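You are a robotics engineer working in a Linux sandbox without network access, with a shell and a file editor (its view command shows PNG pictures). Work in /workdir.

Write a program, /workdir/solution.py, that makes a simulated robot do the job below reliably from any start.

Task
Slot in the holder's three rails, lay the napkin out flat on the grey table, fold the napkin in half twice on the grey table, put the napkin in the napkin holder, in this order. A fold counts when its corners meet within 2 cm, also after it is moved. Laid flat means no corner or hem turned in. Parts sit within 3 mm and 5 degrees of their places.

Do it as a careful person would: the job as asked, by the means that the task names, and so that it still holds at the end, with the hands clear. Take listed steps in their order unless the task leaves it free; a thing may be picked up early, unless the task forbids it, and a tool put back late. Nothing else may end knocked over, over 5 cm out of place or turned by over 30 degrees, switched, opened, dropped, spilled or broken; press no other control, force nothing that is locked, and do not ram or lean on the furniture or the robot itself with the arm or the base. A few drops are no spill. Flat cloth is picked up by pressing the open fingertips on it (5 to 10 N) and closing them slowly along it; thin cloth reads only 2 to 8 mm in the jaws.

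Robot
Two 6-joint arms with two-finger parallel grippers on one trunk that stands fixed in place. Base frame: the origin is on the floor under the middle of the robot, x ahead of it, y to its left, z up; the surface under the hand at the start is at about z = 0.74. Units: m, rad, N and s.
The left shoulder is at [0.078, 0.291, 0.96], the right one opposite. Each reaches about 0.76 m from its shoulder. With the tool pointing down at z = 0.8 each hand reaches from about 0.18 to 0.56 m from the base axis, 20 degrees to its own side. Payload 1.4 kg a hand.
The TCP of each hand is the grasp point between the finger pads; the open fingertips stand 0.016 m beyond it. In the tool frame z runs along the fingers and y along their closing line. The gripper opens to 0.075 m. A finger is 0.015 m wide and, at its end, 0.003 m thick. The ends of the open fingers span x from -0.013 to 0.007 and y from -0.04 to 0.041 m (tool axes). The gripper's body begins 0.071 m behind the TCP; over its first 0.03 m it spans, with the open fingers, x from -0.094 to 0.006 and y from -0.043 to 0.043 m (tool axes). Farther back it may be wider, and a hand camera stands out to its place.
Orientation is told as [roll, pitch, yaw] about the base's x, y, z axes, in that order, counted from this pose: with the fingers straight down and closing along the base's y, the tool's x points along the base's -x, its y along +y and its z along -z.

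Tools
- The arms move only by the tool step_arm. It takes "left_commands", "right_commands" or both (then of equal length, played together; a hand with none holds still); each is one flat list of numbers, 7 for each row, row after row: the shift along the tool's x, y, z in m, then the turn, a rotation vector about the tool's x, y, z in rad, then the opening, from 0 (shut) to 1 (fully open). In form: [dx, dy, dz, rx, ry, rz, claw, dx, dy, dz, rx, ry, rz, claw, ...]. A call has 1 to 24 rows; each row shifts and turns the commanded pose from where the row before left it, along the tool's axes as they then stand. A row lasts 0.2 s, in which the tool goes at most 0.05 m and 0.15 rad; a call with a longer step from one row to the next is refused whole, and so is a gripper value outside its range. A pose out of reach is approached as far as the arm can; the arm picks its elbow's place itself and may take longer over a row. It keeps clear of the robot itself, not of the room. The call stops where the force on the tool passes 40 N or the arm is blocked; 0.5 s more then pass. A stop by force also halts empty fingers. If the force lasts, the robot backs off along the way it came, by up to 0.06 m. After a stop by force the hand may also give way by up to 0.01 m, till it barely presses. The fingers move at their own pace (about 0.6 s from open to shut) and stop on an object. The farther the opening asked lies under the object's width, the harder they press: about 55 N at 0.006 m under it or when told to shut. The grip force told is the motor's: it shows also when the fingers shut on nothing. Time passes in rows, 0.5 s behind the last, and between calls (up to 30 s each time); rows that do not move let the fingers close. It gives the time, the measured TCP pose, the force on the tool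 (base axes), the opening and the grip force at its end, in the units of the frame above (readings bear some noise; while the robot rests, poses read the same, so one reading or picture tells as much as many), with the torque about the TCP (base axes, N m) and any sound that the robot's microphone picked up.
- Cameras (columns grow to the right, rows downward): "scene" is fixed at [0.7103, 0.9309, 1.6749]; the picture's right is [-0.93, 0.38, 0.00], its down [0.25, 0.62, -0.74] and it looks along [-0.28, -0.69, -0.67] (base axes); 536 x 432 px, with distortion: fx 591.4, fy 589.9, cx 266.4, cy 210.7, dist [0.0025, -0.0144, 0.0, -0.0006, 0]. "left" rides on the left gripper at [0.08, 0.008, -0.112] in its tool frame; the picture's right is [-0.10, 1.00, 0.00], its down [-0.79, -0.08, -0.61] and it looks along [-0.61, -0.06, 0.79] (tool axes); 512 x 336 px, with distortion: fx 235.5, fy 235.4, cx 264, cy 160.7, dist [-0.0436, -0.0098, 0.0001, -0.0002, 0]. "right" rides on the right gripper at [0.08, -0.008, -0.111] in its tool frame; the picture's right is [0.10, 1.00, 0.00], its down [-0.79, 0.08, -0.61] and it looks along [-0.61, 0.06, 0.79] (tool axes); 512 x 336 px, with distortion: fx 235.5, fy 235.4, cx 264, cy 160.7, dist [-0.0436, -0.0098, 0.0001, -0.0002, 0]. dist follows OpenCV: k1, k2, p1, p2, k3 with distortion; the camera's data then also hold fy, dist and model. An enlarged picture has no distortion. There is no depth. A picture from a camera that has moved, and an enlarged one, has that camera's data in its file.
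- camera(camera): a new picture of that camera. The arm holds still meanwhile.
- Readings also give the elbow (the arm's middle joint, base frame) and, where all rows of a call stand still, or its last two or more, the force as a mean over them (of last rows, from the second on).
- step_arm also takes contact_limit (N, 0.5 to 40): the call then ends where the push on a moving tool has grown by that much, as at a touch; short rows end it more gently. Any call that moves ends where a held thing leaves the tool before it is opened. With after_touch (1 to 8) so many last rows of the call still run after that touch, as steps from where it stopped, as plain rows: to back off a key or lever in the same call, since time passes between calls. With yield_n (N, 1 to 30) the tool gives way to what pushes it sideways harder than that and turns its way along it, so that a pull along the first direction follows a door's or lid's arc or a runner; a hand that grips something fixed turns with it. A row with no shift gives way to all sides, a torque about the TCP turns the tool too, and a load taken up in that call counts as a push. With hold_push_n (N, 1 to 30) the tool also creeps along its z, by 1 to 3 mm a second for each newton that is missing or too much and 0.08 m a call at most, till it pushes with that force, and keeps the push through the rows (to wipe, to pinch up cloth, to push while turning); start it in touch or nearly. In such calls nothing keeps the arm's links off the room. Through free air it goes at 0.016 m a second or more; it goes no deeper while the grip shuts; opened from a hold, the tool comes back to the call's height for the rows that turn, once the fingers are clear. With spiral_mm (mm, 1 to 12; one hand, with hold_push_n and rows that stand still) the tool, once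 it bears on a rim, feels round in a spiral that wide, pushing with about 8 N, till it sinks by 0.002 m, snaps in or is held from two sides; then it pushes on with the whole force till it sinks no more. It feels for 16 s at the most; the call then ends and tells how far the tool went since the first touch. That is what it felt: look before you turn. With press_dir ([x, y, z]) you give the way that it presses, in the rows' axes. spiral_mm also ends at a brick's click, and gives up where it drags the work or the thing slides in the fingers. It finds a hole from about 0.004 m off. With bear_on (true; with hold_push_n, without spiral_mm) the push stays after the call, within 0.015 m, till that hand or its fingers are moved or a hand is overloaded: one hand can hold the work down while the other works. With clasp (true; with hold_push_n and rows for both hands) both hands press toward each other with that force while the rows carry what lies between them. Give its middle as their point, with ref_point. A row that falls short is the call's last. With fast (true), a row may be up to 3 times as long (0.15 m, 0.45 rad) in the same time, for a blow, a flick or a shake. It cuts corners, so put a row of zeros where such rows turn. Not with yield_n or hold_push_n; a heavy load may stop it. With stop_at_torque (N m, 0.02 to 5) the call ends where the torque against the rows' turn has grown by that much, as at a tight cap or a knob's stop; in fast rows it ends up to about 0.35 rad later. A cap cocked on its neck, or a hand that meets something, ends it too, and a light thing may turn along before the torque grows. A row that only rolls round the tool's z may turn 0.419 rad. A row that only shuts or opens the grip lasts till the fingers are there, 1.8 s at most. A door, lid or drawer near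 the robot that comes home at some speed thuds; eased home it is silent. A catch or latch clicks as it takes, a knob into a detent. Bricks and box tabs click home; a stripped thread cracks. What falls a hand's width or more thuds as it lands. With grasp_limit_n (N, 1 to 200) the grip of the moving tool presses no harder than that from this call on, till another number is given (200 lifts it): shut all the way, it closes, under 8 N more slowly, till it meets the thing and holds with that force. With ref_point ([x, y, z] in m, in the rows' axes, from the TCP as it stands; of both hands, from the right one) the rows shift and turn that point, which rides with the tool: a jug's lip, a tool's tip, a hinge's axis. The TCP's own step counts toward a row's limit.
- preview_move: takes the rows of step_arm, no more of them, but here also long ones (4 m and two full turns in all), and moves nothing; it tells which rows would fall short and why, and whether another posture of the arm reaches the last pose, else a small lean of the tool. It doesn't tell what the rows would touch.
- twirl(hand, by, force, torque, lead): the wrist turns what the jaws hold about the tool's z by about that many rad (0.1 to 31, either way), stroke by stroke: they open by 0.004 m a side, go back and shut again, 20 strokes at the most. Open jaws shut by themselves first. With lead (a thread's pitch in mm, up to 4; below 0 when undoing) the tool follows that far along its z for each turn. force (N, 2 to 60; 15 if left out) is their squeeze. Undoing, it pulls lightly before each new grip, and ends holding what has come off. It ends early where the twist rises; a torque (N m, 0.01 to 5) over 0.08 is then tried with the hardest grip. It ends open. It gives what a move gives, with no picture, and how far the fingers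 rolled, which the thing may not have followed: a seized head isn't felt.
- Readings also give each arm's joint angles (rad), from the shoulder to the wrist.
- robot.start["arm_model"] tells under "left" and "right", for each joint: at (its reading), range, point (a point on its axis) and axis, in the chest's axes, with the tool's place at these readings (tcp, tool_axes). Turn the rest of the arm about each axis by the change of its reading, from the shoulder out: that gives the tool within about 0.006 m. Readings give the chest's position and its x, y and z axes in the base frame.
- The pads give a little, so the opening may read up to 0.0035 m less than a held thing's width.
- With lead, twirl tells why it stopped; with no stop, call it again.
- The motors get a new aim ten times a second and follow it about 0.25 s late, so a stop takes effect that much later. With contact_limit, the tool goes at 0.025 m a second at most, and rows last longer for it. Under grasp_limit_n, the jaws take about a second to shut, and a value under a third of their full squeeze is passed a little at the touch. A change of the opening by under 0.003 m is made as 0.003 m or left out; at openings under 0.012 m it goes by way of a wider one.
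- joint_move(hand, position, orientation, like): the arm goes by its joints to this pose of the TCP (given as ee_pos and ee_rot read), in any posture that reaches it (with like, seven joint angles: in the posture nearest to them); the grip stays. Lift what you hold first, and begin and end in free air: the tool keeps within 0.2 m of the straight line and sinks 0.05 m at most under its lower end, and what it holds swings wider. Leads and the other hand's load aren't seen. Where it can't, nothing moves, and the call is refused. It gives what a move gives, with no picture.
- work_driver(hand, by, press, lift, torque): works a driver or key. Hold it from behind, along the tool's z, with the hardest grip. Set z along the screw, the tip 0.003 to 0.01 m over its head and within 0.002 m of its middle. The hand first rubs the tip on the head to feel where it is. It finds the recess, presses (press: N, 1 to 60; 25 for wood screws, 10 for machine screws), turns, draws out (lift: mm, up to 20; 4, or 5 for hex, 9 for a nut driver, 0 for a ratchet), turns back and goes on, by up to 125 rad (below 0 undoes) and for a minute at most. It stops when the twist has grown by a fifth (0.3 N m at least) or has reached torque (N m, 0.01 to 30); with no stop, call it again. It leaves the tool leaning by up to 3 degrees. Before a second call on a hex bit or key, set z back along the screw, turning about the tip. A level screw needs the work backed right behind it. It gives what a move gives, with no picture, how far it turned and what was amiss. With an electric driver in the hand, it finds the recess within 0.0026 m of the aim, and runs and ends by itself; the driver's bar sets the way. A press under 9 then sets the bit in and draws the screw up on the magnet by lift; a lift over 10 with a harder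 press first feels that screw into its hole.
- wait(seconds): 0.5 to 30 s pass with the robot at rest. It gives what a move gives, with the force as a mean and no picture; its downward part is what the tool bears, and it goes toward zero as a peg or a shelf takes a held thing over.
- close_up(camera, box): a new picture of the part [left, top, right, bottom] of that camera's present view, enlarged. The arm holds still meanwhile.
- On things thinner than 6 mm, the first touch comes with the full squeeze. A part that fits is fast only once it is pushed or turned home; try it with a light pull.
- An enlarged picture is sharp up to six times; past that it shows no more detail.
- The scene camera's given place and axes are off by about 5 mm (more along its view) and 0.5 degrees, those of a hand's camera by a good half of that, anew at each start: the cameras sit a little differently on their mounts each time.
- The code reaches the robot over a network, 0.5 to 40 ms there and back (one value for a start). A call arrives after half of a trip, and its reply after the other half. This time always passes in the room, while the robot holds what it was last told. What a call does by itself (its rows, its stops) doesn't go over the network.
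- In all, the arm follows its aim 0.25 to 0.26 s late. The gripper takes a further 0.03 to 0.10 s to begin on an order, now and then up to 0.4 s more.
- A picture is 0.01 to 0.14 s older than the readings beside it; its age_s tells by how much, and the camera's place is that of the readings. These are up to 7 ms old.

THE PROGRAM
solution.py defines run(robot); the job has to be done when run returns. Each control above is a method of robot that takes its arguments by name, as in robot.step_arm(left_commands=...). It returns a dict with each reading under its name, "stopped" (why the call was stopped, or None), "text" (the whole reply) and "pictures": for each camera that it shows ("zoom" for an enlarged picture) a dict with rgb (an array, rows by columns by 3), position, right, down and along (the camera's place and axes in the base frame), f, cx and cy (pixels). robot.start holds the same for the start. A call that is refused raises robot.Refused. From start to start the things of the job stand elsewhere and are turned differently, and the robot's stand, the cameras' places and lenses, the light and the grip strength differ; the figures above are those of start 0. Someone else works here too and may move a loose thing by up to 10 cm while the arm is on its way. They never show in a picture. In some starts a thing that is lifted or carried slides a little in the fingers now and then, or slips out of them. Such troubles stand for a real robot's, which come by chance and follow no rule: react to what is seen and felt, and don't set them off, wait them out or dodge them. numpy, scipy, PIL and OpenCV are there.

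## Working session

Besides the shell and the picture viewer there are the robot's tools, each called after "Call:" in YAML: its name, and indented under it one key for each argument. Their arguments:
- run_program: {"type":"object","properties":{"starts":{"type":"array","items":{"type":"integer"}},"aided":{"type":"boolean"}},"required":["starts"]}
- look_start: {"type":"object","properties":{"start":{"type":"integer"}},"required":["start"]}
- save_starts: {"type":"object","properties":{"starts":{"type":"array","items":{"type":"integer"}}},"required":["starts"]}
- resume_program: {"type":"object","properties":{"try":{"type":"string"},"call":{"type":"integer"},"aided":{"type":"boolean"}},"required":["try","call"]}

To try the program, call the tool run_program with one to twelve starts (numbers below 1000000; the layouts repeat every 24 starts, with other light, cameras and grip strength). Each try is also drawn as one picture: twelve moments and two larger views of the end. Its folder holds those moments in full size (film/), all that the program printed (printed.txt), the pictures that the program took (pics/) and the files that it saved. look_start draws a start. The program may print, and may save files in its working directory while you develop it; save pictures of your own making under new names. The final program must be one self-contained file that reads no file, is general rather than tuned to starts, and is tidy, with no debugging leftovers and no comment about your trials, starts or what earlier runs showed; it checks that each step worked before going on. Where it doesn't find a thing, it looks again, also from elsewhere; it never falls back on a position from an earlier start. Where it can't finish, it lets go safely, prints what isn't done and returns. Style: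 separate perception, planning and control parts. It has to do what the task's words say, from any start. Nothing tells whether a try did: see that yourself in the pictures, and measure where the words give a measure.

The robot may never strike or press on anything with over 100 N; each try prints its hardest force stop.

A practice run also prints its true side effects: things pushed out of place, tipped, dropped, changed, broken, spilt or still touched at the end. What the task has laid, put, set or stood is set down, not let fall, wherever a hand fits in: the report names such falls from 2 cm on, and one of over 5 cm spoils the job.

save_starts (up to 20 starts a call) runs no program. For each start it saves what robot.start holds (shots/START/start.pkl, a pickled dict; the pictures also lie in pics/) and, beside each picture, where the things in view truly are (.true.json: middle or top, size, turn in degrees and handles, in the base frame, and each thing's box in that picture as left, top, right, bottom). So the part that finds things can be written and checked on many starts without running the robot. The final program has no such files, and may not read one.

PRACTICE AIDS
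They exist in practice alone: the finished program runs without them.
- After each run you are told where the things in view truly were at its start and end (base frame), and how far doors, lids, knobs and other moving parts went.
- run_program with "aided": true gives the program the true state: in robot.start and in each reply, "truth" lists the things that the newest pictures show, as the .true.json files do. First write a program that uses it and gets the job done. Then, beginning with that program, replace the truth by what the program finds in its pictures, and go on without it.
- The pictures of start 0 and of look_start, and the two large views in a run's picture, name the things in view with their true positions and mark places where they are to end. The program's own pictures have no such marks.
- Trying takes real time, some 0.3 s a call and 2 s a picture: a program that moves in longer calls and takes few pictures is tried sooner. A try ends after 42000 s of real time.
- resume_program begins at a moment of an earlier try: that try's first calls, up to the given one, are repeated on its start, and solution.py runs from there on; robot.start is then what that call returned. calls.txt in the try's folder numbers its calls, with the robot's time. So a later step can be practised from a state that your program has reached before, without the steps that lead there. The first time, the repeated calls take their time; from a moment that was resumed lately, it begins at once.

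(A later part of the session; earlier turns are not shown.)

```bash
cd /workdir && cat parts/p70* parts/p72*
```

```text
# =============================================================================
# The job: looking round
# =============================================================================

class Bench:
    """The robot at the table: gets about, looks, and keeps track of the holder."""

    TRAVEL_Z = TABLE_Z + 0.11

    def __init__(self, robot):
        self.rig = Rig(robot)
        self.arms = list(self.rig.arms.values())
        self.calibration = None
        self.slotted = []

    @property
    def holder(self):
        return self.calibration.holder

    @property
    def keep_out(self):
        """The part of the table's plan beyond the holder, where other pink things stand."""
        return TABLE_CHART.points(TABLE_Z)[..., 1] > self.holder.p[1] + BASE_HALF

    def travel(self, goals, opening=None, settle=0.0):
        """Takes the arms to these poses, rising clear of the table first. An arm that gets stuck draws off and tries again."""
        for _ in range(3):
            rise = {arm: Way(arm.goal.shifted((self.TRAVEL_Z - arm.tip[2]) * UP)) for arm in goals
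                    if arm.tip[2] < self.TRAVEL_Z - 0.03}
            joints = {arm: arm.chain.solve(rise[arm].pose, arm.goal_q)[0] if arm in rise else arm.goal_q for arm in self.arms}
            idle = [arm for arm in self.arms if arm.tip[2] > self.TRAVEL_Z - 0.03 and arm.opening > 0]
            swings = [{arm: Way(pose, opening if arm in goals else None, swing=True) for arm, pose in stage.items()}
                      for stage in plan_route(joints, goals, idle)]
            done = self.rig.move(*([rise] if rise else []), *swings, speed=0.04, free=False)
            if done or all(arm.pose.gap(pose)[0] < 0.03 and arm.pose.gap(pose)[1] < 0.2 for arm, pose in goals.items()):
                break
            log('  STUCK')  #DEV
            for arm in goals:
                room = at_height([0.36, 0.25 * arm.side], max(arm.tip[2], self.TRAVEL_Z))
                self.rig.go(arm, arm.goal.shifted(0.06 * unit(room - arm.tip)), free=False)
        for arm in goals:
            arm.stand_free()
        if settle:
            self.rig.settle(list(goals), settle)

    def rest(self, arms):
        away = {arm: rest_pose(arm) for arm in arms if norm(rest_pose(arm).p - arm.pose.p) > 0.03}
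        if away:
            self.travel(away)

    def sight_holder(self, arm, view, anew=False):
        """Measures the holder in a hand's picture; anew, it may have been moved. Gives its pose in that picture, or None."""
        guess, score = spot_holder(view, self.holder)
        if score < 0.1:
            return None
        seen, agree, spread = fit_holder(view, guess, np.r_[[0.02] * 3, [0.08] * 3],
                                         rails=[guess @ place for place in self.slotted], pearls=PEARLS if anew else ())
        log(f'  holder {arm.name} score {score:.2f} agree {agree}', len(DEBUG.get('pearls', ())))  #DEV
        if agree < (50 if anew else 90):
            return None
        if anew:
            self.calibration.forget_holder(seen)
        self.calibration.add_holder(arm, view, seen, spread)
        return seen

    def look_at_holder(self, arm, yaw=0.0):
        """Finds the holder again. Gives a picture of the whole of it, and its pose in that picture."""
        for turn in yaw + np.array([0.0, 0.0, 0.3, -0.3, 0.6]):
            pose = view_pose(arm, self.holder.p - 0.04 * direction(turn), turn, 0.36, 0.55)
            if pose is not None:
                self.travel({arm: pose}, JAW_TRAVEL)
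                view, before = self.rig.look(arm.name), self.holder
                seen = self.sight_holder(arm, view, anew=True)
                if seen is not None and norm(self.holder.p - before.p) < 0.025:
                    return view, seen
        raise Halt("the holder was lost from sight")

    def find_holder(self):
        """Finds the holder, and learns from pictures of it where the hands truly are."""
        DEV['tag'] = 'cal'  #DEV
        self.rest(self.arms)
        holder, score = max((spot_holder(self.rig.look(camera)) for camera in ("scene",) + HANDS), key=lambda s: s[1])
        if score < 0.15:
            raise Halt("the holder was not found")
        self.calibration = Calibration(self.arms, holder)
        for arm in (self.rig.right, self.rig.left):
            views = []
            for turn, height in ((0.0, 0.36), (1.3, 0.34), (0.7, 0.25), (-0.7, 0.25), (-1.4, 0.34)):
                pose = view_pose(arm, self.holder.p, heading(outward(arm, self.holder.p)) + turn * arm.side, height)
                if pose is not None:
                    self.travel({arm: pose})
                    views.append(self.rig.look(arm.name))
                    self.sight_holder(arm, views[-1])
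            self.calibration.add_fingertips(arm, views)
            if arm is self.rig.right:
                self.rest([arm])
        log('CAL', (self.calibration.state * 1000).round(0))  #DEV

    def check_sheet(self, place, half):
        """The napkin as a sheet that is turned most like this place, if it lies as a rectangle of these half sizes; else None."""
        self.rest(self.arms)
        DEV['tag'] = 'z-check'  #DEV
        layers = np.prod(SPREAD / half)
        found = measure_sheet(Sight(self.rig.zoom(place.p, half[0] + 0.085), place.p[2] + 0.002 * layers - 0.001), half, place.yaw, self.keep_out)
        napkin_truth(f'check{layers:.0f}'); fold_truth(f'GAPS{layers:.0f}')  #DEV
        if found is None:
            return None
        sheet, faults = found
        log('SHEET', (sheet.frame.p[:2] * 1000).round(), round(sheet.frame.yaw, 2), (sheet.half * 2000).round(), 'rim', np.sort(faults[np.isfinite(faults)] * 1000)[::-1][:5].round(), 'unseen', np.isnan(faults).sum(), 'place', (place.p[:2] * 1000).round(), round(place.yaw, 2))  #DEV
        if 'judge' in DEV: return Sheet(sheet.frame, half) if DEV['judge'](self, sheet, layers) else None  #DEV
        slack = 0.01 if layers == 1 else 0.02
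        return Sheet(sheet.frame, half) if np.abs(sheet.half - half).max() < slack / 2 + 0.001 and not (faults > slack).any() else None

    def survey(self, near):
        """Looks at the napkin from both sides, and again where part of it was not seen."""
        rig, sights, napkin = self.rig, [], None
        goals = {arm: view_pose(arm, near + [0.0, 0.1 * arm.side, 0.0], -arm.side * np.pi / 2, 0.36, 0.5)
                 for arm in self.arms}
        for _ in range(5):
            goals = {arm: pose for arm, pose in goals.items() if pose is not None}
            if not goals:
                break
            self.travel(goals, JAW_TRAVEL)
            sights += [Sight(rig.look(arm.name)) for arm in goals]
            napkin = Napkin(sights, self.keep_out)
            if not napkin.found or len(napkin.unseen) < 40:
                break
            gap = napkin.unseen[np.linalg.norm(napkin.unseen - napkin.unseen.mean(axis=0), axis=1).argmin()]
            arm = rig.left if gap[1] > 0.05 else rig.right
            self.rest([rig.other(arm)])
            goals = {arm: view_pose(arm, gap, heading(outward(arm, gap)), 0.35)}
        return napkin


# =============================================================================
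# The job: handling cloth
# =============================================================================

def tilted(pose, angle):
    """The pose with one finger lowered and the other raised."""
    return pose.turned(angle * unit(np.cross(pose.R[:, 1], UP)), pose @ FINGERTIP)


class ClothHands:
    """Pinches, lifts and lays the napkin."""

    PRESS = 8.0
    HOLDS = 0.0006

    def __init__(self, bench):
        self.bench, self.rig = bench, bench.rig

    def holding(self):
        return [arm for arm in self.bench.arms if arm.opening == 0 and arm.width > self.HOLDS]

    def touch_down(self, poses):
        """Lowers the fingertips from just over the table onto it. Gives the poses at the height where they stand."""
        for depth in (0.006, 0.014):
            down = {arm: Way(pose.shifted(-depth * UP)) for arm, pose in poses.items()
                    if depth < 0.01 or arm.miss[2] > -0.003}
            if down and not self.rig.move(down, speed=0.006, free=False):
                break
        for arm in poses:
            arm.stay()
        return {arm: tip_pose(arm.tip, pose.R) for arm, pose in poses.items()}

    def rock(self, standing, on_table=()):
        """Presses the standing fingertips down, and rocks them till both bear."""
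        self.rig.move(*[{arm: Way(tilted(pose, 0.01 * part), push=-self.PRESS * UP) for arm, pose in standing.items()}
                        for part in (1.0, 1.1, -1.0, -1.1, 0.0, 0.1)], speed=0.05, free=False)
        for arm in standing:
            log('  pressed', arm.name, ((arm.tip - standing[arm] @ FINGERTIP) * 1000).round(1), 'tilt %.1f' % np.degrees(arm.pose.R[2, 1]))  #DEV
            if arm in on_table:
                self.bench.calibration.add_touch(arm, TABLE_Z + 0.001)
            arm.stay()
            arm.lead[:3] = 0.0

    def pinch(self, poses, opening, on_table=(), within=np.inf):
        """Presses the open fingertips on the cloth, within so much of their places, and shuts them. Gives the arms that hold none."""
        rig = self.rig
        if not rig.move({arm: Way(pose.shifted(0.015 * UP), opening) for arm, pose in poses.items()}, speed=0.025, settle=0.002):
            self.withdraw(poses)
            return list(poses)
        standing = self.touch_down(poses)
        slips = {arm: at_height(standing[arm].p - pose.p, 0.0) for arm, pose in poses.items()}
        log('  slips', {a.name: (s @ poses[a].R[:, 1] * 1000).round(1) for a, s in slips.items()})  #DEV
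        if any(abs(slips[arm] @ pose.R[:, 1]) > within for arm, pose in poses.items()):
            rig.move({arm: Way(arm.goal.shifted(0.012 * UP)) for arm in poses}, speed=0.012)
            rig.move({arm: Way(pose.shifted(0.015 * UP - slips[arm])) for arm, pose in poses.items()}, speed=0.025, settle=0.002)
            standing = self.touch_down({arm: pose.shifted(-slips[arm]) for arm, pose in poses.items()})
            log('  slips', {a.name: ((standing[a].p - p.p) @ p.R[:, 1] * 1000).round(1) for a, p in poses.items()})  #DEV
        self.rock(standing, on_table)
        ends = {arm: arm.goal for arm in poses}
        for press in self.PRESS * np.array([0.9, 0.4, 0.1, -0.1]):
            done = rig.move({arm: Way(end, 0.0, -press * UP) for arm, end in ends.items()},
                            *[{arm: Way(push=-(press - less) * UP) for arm in poses} for less in (0.4, 0.8)],
                            speed=0.009, free=False)
            if done and all(arm.squeeze > 30 or arm.width < self.HOLDS for arm in poses):
                break
        rig.move({arm: Way(arm.goal.shifted(0.012 * UP)) for arm in poses}, speed=0.012)
        peep(rig, 'shut', poses)  #DEV
        log('  widths', {a.name: a.width for a in poses}, opening)  #DEV
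        return [arm for arm in poses if arm not in self.holding()]

    def unpinch(self, arms, opening):
        """Undoes a pinch: the fingertips press the cloth flat again as they open."""
        self.rig.move({arm: Way(arm.goal.shifted(-0.012 * UP), push=-4.0 * UP) for arm in arms},
                      {arm: Way(opening=opening, push=-4.2 * UP) for arm in arms}, speed=0.009, free=False)
        self.withdraw(arms)

    def withdraw(self, arms):
        for arm in arms:
            arm.stay()
        self.rig.move({arm: Way(arm.goal.shifted(0.015 * UP)) for arm in arms},
                      {arm: Way(backed_off(arm.goal.shifted(0.04 * UP), 0.04)) for arm in arms}, speed=0.025)

    def let_go(self, arms, opening=0.04):
        self.rig.move({arm: Way(arm.goal.shifted(0.001 * UP), opening) for arm in arms},
                      *[{arm: Way(arm.goal.shifted(rise * UP)) for arm in arms} for rise in (0.002, 0.004)], speed=0.025)
        self.withdraw(arms)

    def put_down(self):
        """Lowers what the hands still hold to the table, and lets go of it."""
        arms = self.holding()
        if arms:
            drop = min(arm.tip[2] - TABLE_Z - 0.01 - 0.02 * abs(arm.pose.R[2, 1]) for arm in arms)
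            low = {arm: arm.goal.shifted(-drop * UP) for arm in arms}
            self.rig.move({arm: Way(pose) for arm, pose in low.items()}, speed=0.015, free=False)
            self.rig.move({arm: Way(opening=0.04) for arm in arms}, {arm: Way(backed_off(arm.goal, 0.07)) for arm in arms}, speed=0.015, free=False)

    def draw_out(self, poses, ahead):
        """Sets pinches down at these poses and opens them under pressure, so that the finger ahead draws the pleat flat."""
        rig = self.rig
        rig.move({arm: Way(pose.shifted(0.006 * UP)) for arm, pose in poses.items()}, speed=0.012, free=False)
        standing = self.touch_down(poses)
        peep(rig, 'stood', poses)  #DEV
        rig.move(*[{arm: Way(pose.turned(0.03 * np.cross(UP, ahead), pose @ FINGERTIP).shifted(opening / 2 * ahead), opening, pull * ahead - 5 * UP)
                    for arm, pose in standing.items()} for opening, pull in ((0.0, 1.5), (0.05, 2.0))], speed=0.009, free=False)
        peep(rig, 'half', poses); log('  drawn', {a.name: ((a.tip - p @ FINGERTIP) @ ahead * 1000).round(1).item() for a, p in standing.items()})  #DEV
        self.rock({arm: tip_pose(arm.tip, pose.R) for arm, pose in poses.items()})
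        rig.move({arm: Way(arm.goal.shifted(0.01 * ahead), JAW_TRAVEL, -0.8 * self.PRESS * UP) for arm in poses}, speed=0.009, free=False)
        peep(rig, 'drawn', poses)  #DEV
        self.withdraw(poses)

    def slide(self, spots, motion):
        """Presses the open fingertips on one of these spots, and slides the cloth by a motion. Tells whether a hand could."""
        plan = plan_slide(self.bench.arms, spots, motion, self.bench.holder)
        log('SLIDE', plan and (plan[0].name, (plan[1][0] @ FINGERTIP).round(3), (plan[1][-1] @ FINGERTIP).round(3), round(motion.yaw, 2)))  #DEV
        if plan is None:
            return False
        arm, poses = plan
        self.bench.rest([self.rig.other(arm)])
        self.bench.travel({arm: hovering(poses[0])}, 0.065)
        self.rig.go(arm, poses[0].shifted(0.015 * UP), speed=0.025, settle=0.003)
        self.rock(self.touch_down({arm: poses[0]}))
        slip = arm.tip - poses[0] @ FINGERTIP
        self.rig.move(*[{arm: Way(pose.shifted(slip), push=-6.0 * UP)} for pose in poses[1:]], speed=0.012, free=False)
        self.withdraw([arm])
        return True

    @staticmethod
    def abreast(yaws, middle, across, span, tilt=0.0):
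        """The leg that holds the hands so far apart about a middle; across points to the left hand.

        tilt leans the fingers away from the robot. They lean toward each other as the span and the arms' reach need it."""
        leg = {}
        for arm, yaw in yaws.items():
            tip = middle + arm.side * span / 2 * across
            lean = np.clip(max(4 * (0.28 - span), 9 * (norm((tip - arm.chain.base)[:2]) - 0.485)), 0.0, 0.6)
            leg[arm] = Way(tip_pose(tip, rot(-tilt * across) @ tool_axes(yaw, -arm.side * lean * across)))
        return leg

    def stretch(self, yaws, middle, across, span, most):
        """Draws the hands apart till the cloth between them is taut. Gives that span."""
        left, right = self.rig.left, self.rig.right
        reached = (left.tip - right.tip) @ across
        while span < most and len(self.holding()) == 2:
            span, before = min(span + 0.015, most), reached
            self.rig.move(self.abreast(yaws, middle, across, span), speed=0.015, free=False)
            reached = (left.tip - right.tip) @ across
            log(f'  stretch {span:.3f} reached {reached:.3f}', left.width, right.width)  #DEV
            if reached < span - 0.014 or reached < min(span - 0.006, before + 0.008):
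                return reached - 0.004
        return span
```

```bash
cd /workdir && cat parts/p78* parts/p90*
```

```text
class Folder:
    """Folds the napkin in half twice, and puts it in the holder. Each step gives the sheet that it leaves, or None."""

    RIDGE_OPENING, INSET = 0.045, 0.018

    def __init__(self, bench):
        self.bench, self.rig, self.hands = bench, bench.rig, ClothHands(bench)
        self.crease, self.holds = None, {}

    def look_over(self, arm, sheet, yaw, z):
        """The sheet, which stands so high, as this arm's camera sees it from above. None if it is not there."""
        pose = view_pose(arm, sheet.frame.p - (sheet.half[1] - 0.08) * direction(yaw), yaw, 0.3, 0.25)
        if pose is None:
            return sheet
        self.bench.travel({arm: pose}, JAW_TRAVEL)
        DEV['tag'] = 'over'  #DEV
        points = sheet.outline_in(Sight(self.rig.look(arm.name), z))
        seen = sheet.fitted(points) if len(points) > 150 else None
        if seen: log('  over', arm.name, len(points), ((sheet.frame.inverse() @ seen.frame).p * 1000).round(1), round(seen.frame.yaw - sheet.frame.yaw, 3), (seen.half * 2000).round())  #DEV
        return seen if seen is not None and norm(seen.frame.p - sheet.frame.p) < 0.04 else None

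    def find_corner(self, arm, sheet, corner, hover, z=TABLE_Z + 0.001):
        """The frame of one of the sheet's corners, as the camera sees it from close by. None if it is not there."""
        self.bench.travel({arm: hover}, JAW_TRAVEL)
        DEV['tag'] = 'corner'  #DEV
        points = sheet.outline_in(Sight(self.rig.look(arm.name), z))
        points = points[np.linalg.norm(points - sheet.at(*corner), axis=1) < 0.1]
        seen = sheet.fitted(points, 1e-4) if len(points) > 70 else None
        if seen: log('  corner', arm.name, corner, len(points), ((seen.at(*corner) - sheet.at(*corner)) @ sheet.frame.R * 1000).round(1), round(seen.frame.yaw - sheet.frame.yaw, 3))  #DEV
        if seen is None or np.linalg.norm((points - seen.at(*corner))[:, :2], axis=1).min() > 0.015:
            return None
        return Pose(seen.at(*corner), seen.frame.R)

    def bring_to(self, sheet, place, slack, turn):
        """Slides the sheet to a place, if it lies farther from it than slack or is turned by more than turn."""
        for _ in range(4):
            if sheet is None or norm(sheet.frame.p - place.p) < slack and abs(wrap(sheet.frame.yaw - place.yaw)) < turn:
                return sheet
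            step = flat_pose(place.p, sheet.frame.yaw + np.clip(wrap(place.yaw - sheet.frame.yaw), -1.2, 1.2))
            spots = [sheet.frame.p] + sorted((sheet.at(u, v) for u in (-0.4, 0.4) for v in (-0.4, 0.4)), key=lambda spot: norm(spot - place.p))
            if not self.hands.slide(spots, step @ sheet.frame.inverse()):
                return None
            sheet = self.bench.check_sheet(step, sheet.half)
        return None

    def find_middle(self, arm, sheet, pose):
        """Where the middle line ends on this arm's side: it looks at both corners, with the hand standing as in pose.

        The sheet's x runs across the middle line. Gives None if it sees neither corner."""
        side = np.sign((sheet.frame.inverse() @ pose.p)[1])
        seen = self.look_over(arm, sheet, tool_yaw(pose), TABLE_Z + 0.002)
        if seen is None:
            return None
        for run in (0.13, 0.1, 0.07, 0.04, 0.0):
            raised = carry_pose(pose @ FINGERTIP + (0.1 - 0.3 * run) * UP, tool_yaw(pose), np.clip(pose.R[:, 2] @ direction(tool_yaw(pose)), -0.3, 0.3))
            hovers = {end: arm.chain.solve(raised.shifted(end * run * sheet.frame.R[:, 0]))[0] for end in (-1, 1)}
            if all(arm.chain.off_stand(q) > 0.035 for q in hovers.values()):
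                break
        corners = {end: self.find_corner(arm, seen, (end, side), arm.chain.forward(q)) for end, q in hovers.items()}
        found = [corner.p - end * HALF_SIDE * seen.frame.R[:, 0] for end, corner in corners.items() if corner is not None]
        return np.mean(found, axis=0) if found else None

    def lay(self, crease):
        """Lifts the pinched line and draws it down to its place. The right hand lets go of it, the left one keeps it."""
        rig, right = self.rig, self.rig.right
        paths = [crease.path(arm) for arm in self.bench.arms]
        for speed, *parts in zip((0.02, 0.015), *paths):
            rig.move(*[dict(zip(self.bench.arms, map(Way, poses))) for poses in zip(*parts)], speed=speed)
        rig.settle(self.bench.arms, 0.003)
        zoom(rig, 'z-laid', crease.end @ [0.08, 0, 0]); log('  widths', [a.width for a in self.bench.arms])  #DEV
        rig.move({right: Way(opening=0.018)}, *[{right: Way(crease.station(right, *where))} for where in
                                                ((-0.007, 0.012), (-0.025, 0.02, 0.2), (-0.02, 0.08, 0.1))], speed=0.012)

    def hover_over_hems(self, poses):
        """Hovers over these pinches. Gives for each arm how far the hems lie from it along the jaws, or None."""
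        self.bench.travel({arm: hovering(pose) for arm, pose in poses.items()}, self.RIDGE_OPENING)
        DEV['tag'] = 'hems'  #DEV
        return {arm: hems_beside(Sight(self.rig.look(arm.name)), flat_pose(pose @ FINGERTIP - 0.02 * arm.side * LEFT, heading(pose.R[:, 1])))
                for arm, pose in poses.items()}

    def pinch_ridge(self, poses):
        """Pinches up the middle line at these poses. Tells whether both hands hold it.

        A pinch that fails may drag the cloth along, so the next one follows the hems."""
        flat, aims = self.hover_over_hems(poses), poses
        for tilt in (0.0, 0.0, 0.015, -0.015):
            empty = self.hands.pinch({arm: tilted(pose, tilt) for arm, pose in aims.items()}, self.RIDGE_OPENING, within=0.0025)
            if not empty:
                return True
            aims = {}
            for arm, ends in self.hover_over_hems({arm: poses[arm] for arm in empty}).items():
                drawn = np.zeros(2) if ends is None or flat[arm] is None else ends - flat[arm]
                most = min(np.abs(drawn).max(), 0.025)
                log('  drawn', arm.name, (drawn * 1000).round()); napkin_truth('hems')  #DEV
                aims[arm] = poses[arm].shifted(np.clip(drawn.sum(), -most, most) * poses[arm].R[:, 1])
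        for arm in self.hands.holding():
            self.hands.unpinch([arm], self.RIDGE_OPENING)
        return False

    def halve(self, sheet):
        """Pinches up the middle line, lifts that, and lays both halves down behind it."""
        bench, rig = self.bench, self.rig
        place, poses = half_place(bench.holder), {}
        for arm in bench.arms:
            inset = -self.INSET * arm.side * sheet.frame.R[:, 1]
            outside = pinch_pose(arm, sheet.at(0, arm.side) + inset, heading(inset), 0.0, bench.holder)[0]
            bench.rest([rig.other(arm)])
            middle = None if outside is None else self.find_middle(arm, sheet, outside)
            if middle is None:
                return None
            poses[arm] = pinch_pose(arm, middle + inset, sheet.frame.yaw - np.pi / 2, 0.0, bench.holder, 0.25 - 0.05 * arm.side)[0]
        log('FOLD', {a.name: p and (p @ FINGERTIP).round(3).tolist() + [round(tool_yaw(p), 2), round(float(np.arccos(-p.R[2, 2])), 2)] for a, p in poses.items()})  #DEV
        if None in poses.values() or not self.pinch_ridge(poses):
            return None
        zoom(rig, 'z-pinched', sheet.frame.p)  #DEV
        self.crease = CreasePoses(*bench.arms, place)
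        self.lay(self.crease)
        return Sheet(place, HALVED) if self.hands.holding() else None

    def measure_hold(self, arm, frame, tip, height):
        """Notes where a fingertip holds the cloth. It stands at tip in the frame of its corner, which hangs at about this height."""
        corner = outer_corner(self.rig.look(arm.name), frame, arm.side, height, 0.06)
        x, y, _ = tip - (-0.012 * AHEAD if corner is None else corner)
        inset = np.clip(-y, 0.028, 0.045) if arm.side > 0 else 0.032
        self.holds[arm] = np.array([np.clip(np.hypot(x, height - 0.012), 0.015, 0.06), -arm.side * inset, 0.0])
        log('  depth', arm.name, corner, self.holds[arm])  #DEV

    def hand_over(self, sheet, crease):
        """The left hand lays its end of the crease on a finger of the right one, which runs up to that end and takes it.

        Gives the frame of the sheet's near open corner as each arm has it, or None."""
        rig, (left, right) = self.rig, self.bench.arms
        own = frame = Pose(sheet.at(-1, 1), sheet.frame.R)

        def under(x, back=0.0, z=0.008, opening=0.04):
            return own @ scoop_pose([x, HemPoses.HOLD[1] - back, z], np.pi / 2 + 0.05 + 3 * x, 0.0, opening)

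        rig.go(left, crease.station(left, 0.002, 0.035, -0.4), speed=0.012, settle=0.004)
        self.bench.travel({right: under(0.085, 0.06, 0.05)}, 0.04)
        DEV['tag'] = 'before'; rig.look('right'); hem_shot(rig, {left: own}, 'before')  #DEV
        rig.go(right, under(0.08, 0.04), speed=0.02, settle=0.003)
        rig.go(right, under(0.08), speed=0.012, free=False)
        rig.move({left: Way(crease.station(left, 0.0, 0.028, -0.3))}, {left: Way(opening=0.018)},
                 *[{left: Way(crease.station(left, *where, -0.4).shifted(-out * frame.R[:, 0]))} for out, *where in
                   ((0.0, -0.004, 0.028), (0.0, -0.018, 0.034), (0.03, -0.015, 0.08), (0.03, 0.06, 0.09))], speed=0.012, free=False)
        rig.go(right, under(HemPoses.HOLD[0]), speed=0.012, free=False, settle=0.004)
        DEV['tag'] = 'trace'  #DEV
        self.measure_hold(right, own @ Pose([0.0, -HALF_SIDE, 0.0]), HemPoses.HOLD + HALF_SIDE * LEFT, 0.018)
        rig.move({right: Way(under(HemPoses.HOLD[0], opening=0.0), 0.0)}, {right: Way()}, speed=0.009, free=False)
        corner = self.find_corner(left, sheet, (-1, 1), frame @ carry_pose([0.02, -0.03, 0.08], -0.9), TABLE_Z + 0.002)
        return {left: Pose(corner.p, frame.R), right: own} if corner is not None and self.hands.holding() else None

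    def take_hem(self, frames):
        """Lifts the end of the crease, and takes the hanging hem's corner with the left hand. Tells whether both hands hold."""
        rig, (left, right), grip = self.rig, self.bench.arms, HemPoses.GRIP
        own = frames[right]

        def tracing(frame, tip, part, opening=JAW_TRAVEL):
            return {left: Way(frame @ HemPoses.tracing(tip, part, opening), opening)}

        def lifting(*where):
            return {right: Way(own @ HemPoses.lifting(*where))}

        waiting = tracing(own, [-0.03, -0.02, 0.09], 0.0)
        for _ in range(2):
            rig.move(waiting, lifting(0.05, 0.005, 0.5), lifting(0.09, 0.03, 1.0), tracing(own, [-0.05, -0.05, 0.07], 0.0),
                     tracing(own, [-0.056, -0.09, 0.04], 0.0), speed=0.02, settle=0.004)
            hem_shot(rig, frames, 'ready')  #DEV
            hem = cloth_across(rig.look("left"), own @ [-0.028, -0.07, 0.04], own.R[:, 1])
            log('  hem across', hem)  #DEV
            if hem is None or not self.hands.holding():
                break
            y = np.clip(hem[0] - 0.088, -0.12, -0.095)
            rig.move(tracing(own, [-0.052, y, 0.038], 0.0), tracing(own, [-0.008, y, 0.032], 0.0), tracing(own, [0.028, -0.092, 0.022], 0.0),
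                     tracing(own, [0.03, -0.085, 0.016], 0.35) | lifting(0.07, 0.004, 1.0),
                     tracing(frames[left], grip, 1.0) | lifting(0.025, 0.004, 0.3), speed=0.012, free=False)
            hem_shot(rig, frames, 'at')  #DEV
            self.measure_hold(left, frames[left], grip, 0.026)
            rig.move(tracing(frames[left], grip + 0.003 * UP, 1.0, 0.0), {left: Way()}, speed=0.009, free=False)
            hem_shot(rig, frames, 'aside')  #DEV
            if len(self.hands.holding()) == 2:
                return True
            rig.move(*[tracing(frames[left], grip + away, 1.0, 0.02) for away in (0.0, [-0.05, 0.05, 0.02])], speed=0.015, free=False)
        rig.move(waiting, lifting(0.05, -0.01, 0.5), lifting(0.015, -0.015, 0.0), speed=0.018, free=False)
        return False

    def turn_hem(self, frames):
        """Lifts the sheet by the held hem, lays its free half down, and brings the held half back over that.

        Each hand aims at the corner that it sees under its own. Gives the quarter's place, or None if a hand lost the hem."""
        rig, arms = self.rig, self.bench.arms
        turn = HemTurn(frames[rig.right], self.holds)
        for speed, stations, reach in HemTurn.PATH:
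            rig.move(*[{arm: Way(turn.pose(arm, *station)) for arm in arms} for station in stations], speed=speed, free=False)
            hem_shot(rig, turn.corners, f'leg{reach}')  #DEV
            if len(self.hands.holding()) < 2:
                return None
            if reach:
                turn.aim({arm: outer_corner(rig.look(arm.name), turn.corners[arm], arm.side, 0.002, reach) for arm in arms})
        rig.settle(arms, 0.003)
        hem_shot(rig, turn.corners, 'land')  #DEV
        rig.move({arm: Way(turn.leaving(arm, 0.0, JAW_TRAVEL), JAW_TRAVEL) for arm in arms}, speed=0.009, free=False)
        rig.move({arm: Way(turn.leaving(arm, 0.06, 0.04), 0.04) for arm in arms}, speed=0.012, free=False)
        self.hands.withdraw(arms)
        hem_shot(rig, turn.corners, 'left')  #DEV
        return turn.place

    def quarter(self, sheet):
        """Brings the near end of the halved napkin onto the far one. The quarter's x points from its last crease to its hems."""
        frames = self.hand_over(sheet, self.crease)
        place = self.turn_hem(frames) if frames and self.take_hem(frames) else None
        return place and self.bench.check_sheet(place, QUARTERED)

    def scoop(self, crease):
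        """Takes a crease, whose x points into the cloth, by its faces with the left hand. Tells whether that holds it.

        One finger rests on the table like a dustpan, and the right hand slides the napkin up it."""
        rig, (left, right), inward, opening = self.rig, self.bench.arms, crease.R[:, 0], 0.04
        stroke, press = 0.045 * inward, -6.0 * UP

        def pan(x, z, opening=opening):
            return crease @ scoop_pose([x, 0.0, z], 0.0, np.pi, opening)

        end = pinch_pose(right, crease @ [0.04, 0.0, 0.0], crease.yaw + np.pi, 1.1, self.bench.holder, 0.4)[0]
        if end is None:
            return False
        begin = end.shifted(stroke)
        self.bench.travel({left: pan(-0.025, 0.07), right: hovering(begin)}, opening)
        rig.move({left: Way(pan(-0.011, 0.012)), right: Way(begin.shifted(0.015 * UP), 0.06)}, speed=0.025, settle=0.003)
        self.hands.rock(self.hands.touch_down({right: begin}))
        rig.go(left, pan(-0.011, -0.004), push=-4.0 * UP, speed=0.006, free=False)
        rig.go(right, right.goal.shifted(-stroke - 0.01 * inward), push=press, speed=0.008, free=False)
        DEV['tag'] = 'under'; rig.look("left"); napkin_truth('under')  #DEV
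        rig.move({left: Way(pan(-0.011, 0.006)), right: Way(right.pose, push=press)}, {left: Way(pan(-0.011, 0.008, 0.0), 0.0)}, {left: Way()},
                 speed=0.009, free=False)
        log('  scooped', left.width)  #DEV
        self.hands.withdraw([right] if self.hands.holding() else [left, right])
        return bool(self.hands.holding())

    def tow_in(self, arm):
        """Draws the held crease over the right rail, and lays it down before the left one. Gives the napkin's place."""
        inside = self.bench.holder @ flat_pose([0.0, 0.0, BASE_TOP], -np.pi / 2)

        def station(x, z, lean, opening=0.0):
            return {arm: Way(inside @ scoop_pose([x, -0.009, z], 0.0, np.pi, opening, lean), opening)}

        self.rig.move(station(0.2, 0.066, 0.85), speed=0.015); zoom(self.rig, 'z-tow', inside @ [.25, 0, 0])  #DEV
        self.rig.move(station(0.2, 0.066, 0.85), station(0.11, 0.066, 0.7), station(0.05, 0.06, 0.6), station(-0.04, 0.028, 0.6),
                      station(-0.052, 0.014, 0.55), speed=0.015, settle=0.003)
        zoom(self.rig, 'z-laid', inside.p)  #DEV
        self.rig.move(station(-0.068, 0.014, 0.3, 0.03), station(-0.085, 0.028, 0.1, 0.04), station(-0.085, 0.08, 0.1, 0.04), speed=0.012, free=False)
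        return inside

    def put_in_holder(self, sheet):
        """Turns the quarter's last crease to the holder, scoops it up and draws it in."""
        bench, arm = self.bench, self.rig.left
        for _ in range(4):
            bench.look_at_holder(arm)
            beside = flat_pose(bench.holder @ [-0.015, -0.35, 0.0], bench.holder.yaw - 1.5)
            sheet = self.bring_to(sheet, beside, 0.03, 0.15)
            if sheet is None:
                return None
            seen = self.look_over(arm, sheet, -0.7, TABLE_Z + 0.008)
            if seen is not None and self.scoop(flat_pose(seen.at(-1, 0), seen.frame.yaw)):
                inside = self.tow_in(arm)
                sheet = bench.check_sheet(inside, QUARTERED)
                return sheet if sheet is not None and np.abs(inside.inverse() @ sheet.frame.p)[:2].max() < 0.03 else None
            sheet = bench.check_sheet(sheet.frame, QUARTERED)
        return None


# =============================================================================
# The job: from start to end
# =============================================================================

def stow_napkin(bench):
    """Lays the napkin flat, folds it twice and puts it in the holder. Starts over where a step goes wrong."""
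    folder = Folder(bench)
    for _ in range(4):
        sheet = Spreader(bench).lay_flat()
        for step in (folder.halve, folder.quarter, folder.put_in_holder):
            sheet = sheet and step(sheet)
            if sheet: checkpoint(bench, f'{step.__name__}_{DEV["calls"]}')  #DEV
        if sheet is not None:
            return
        folder.hands.put_down()
    raise Halt("the napkin does not lie folded in the holder")


def stand_clear(bench):
    """Lowers what a hand still holds to the table, lets go of it, and takes both hands out of the way."""
    ClothHands(bench).put_down()
    bench.rest(bench.arms)


def run(robot):
    robot = Counted(robot); DEV['limit'] = 9000; DEV['truth'] = robot.start.get('truth')  #DEV
    bench = Bench(robot)
    try:
        bench.find_holder()
        RailFitter(bench).fit_all()
        stow_napkin(bench)
    except (Halt, robot.Refused) as trouble:
        print(f"Not done: {trouble}.")
    else:
        print("Done: the rails are slotted in and the folded napkin lies in the holder.")
    stand_clear(bench)
```

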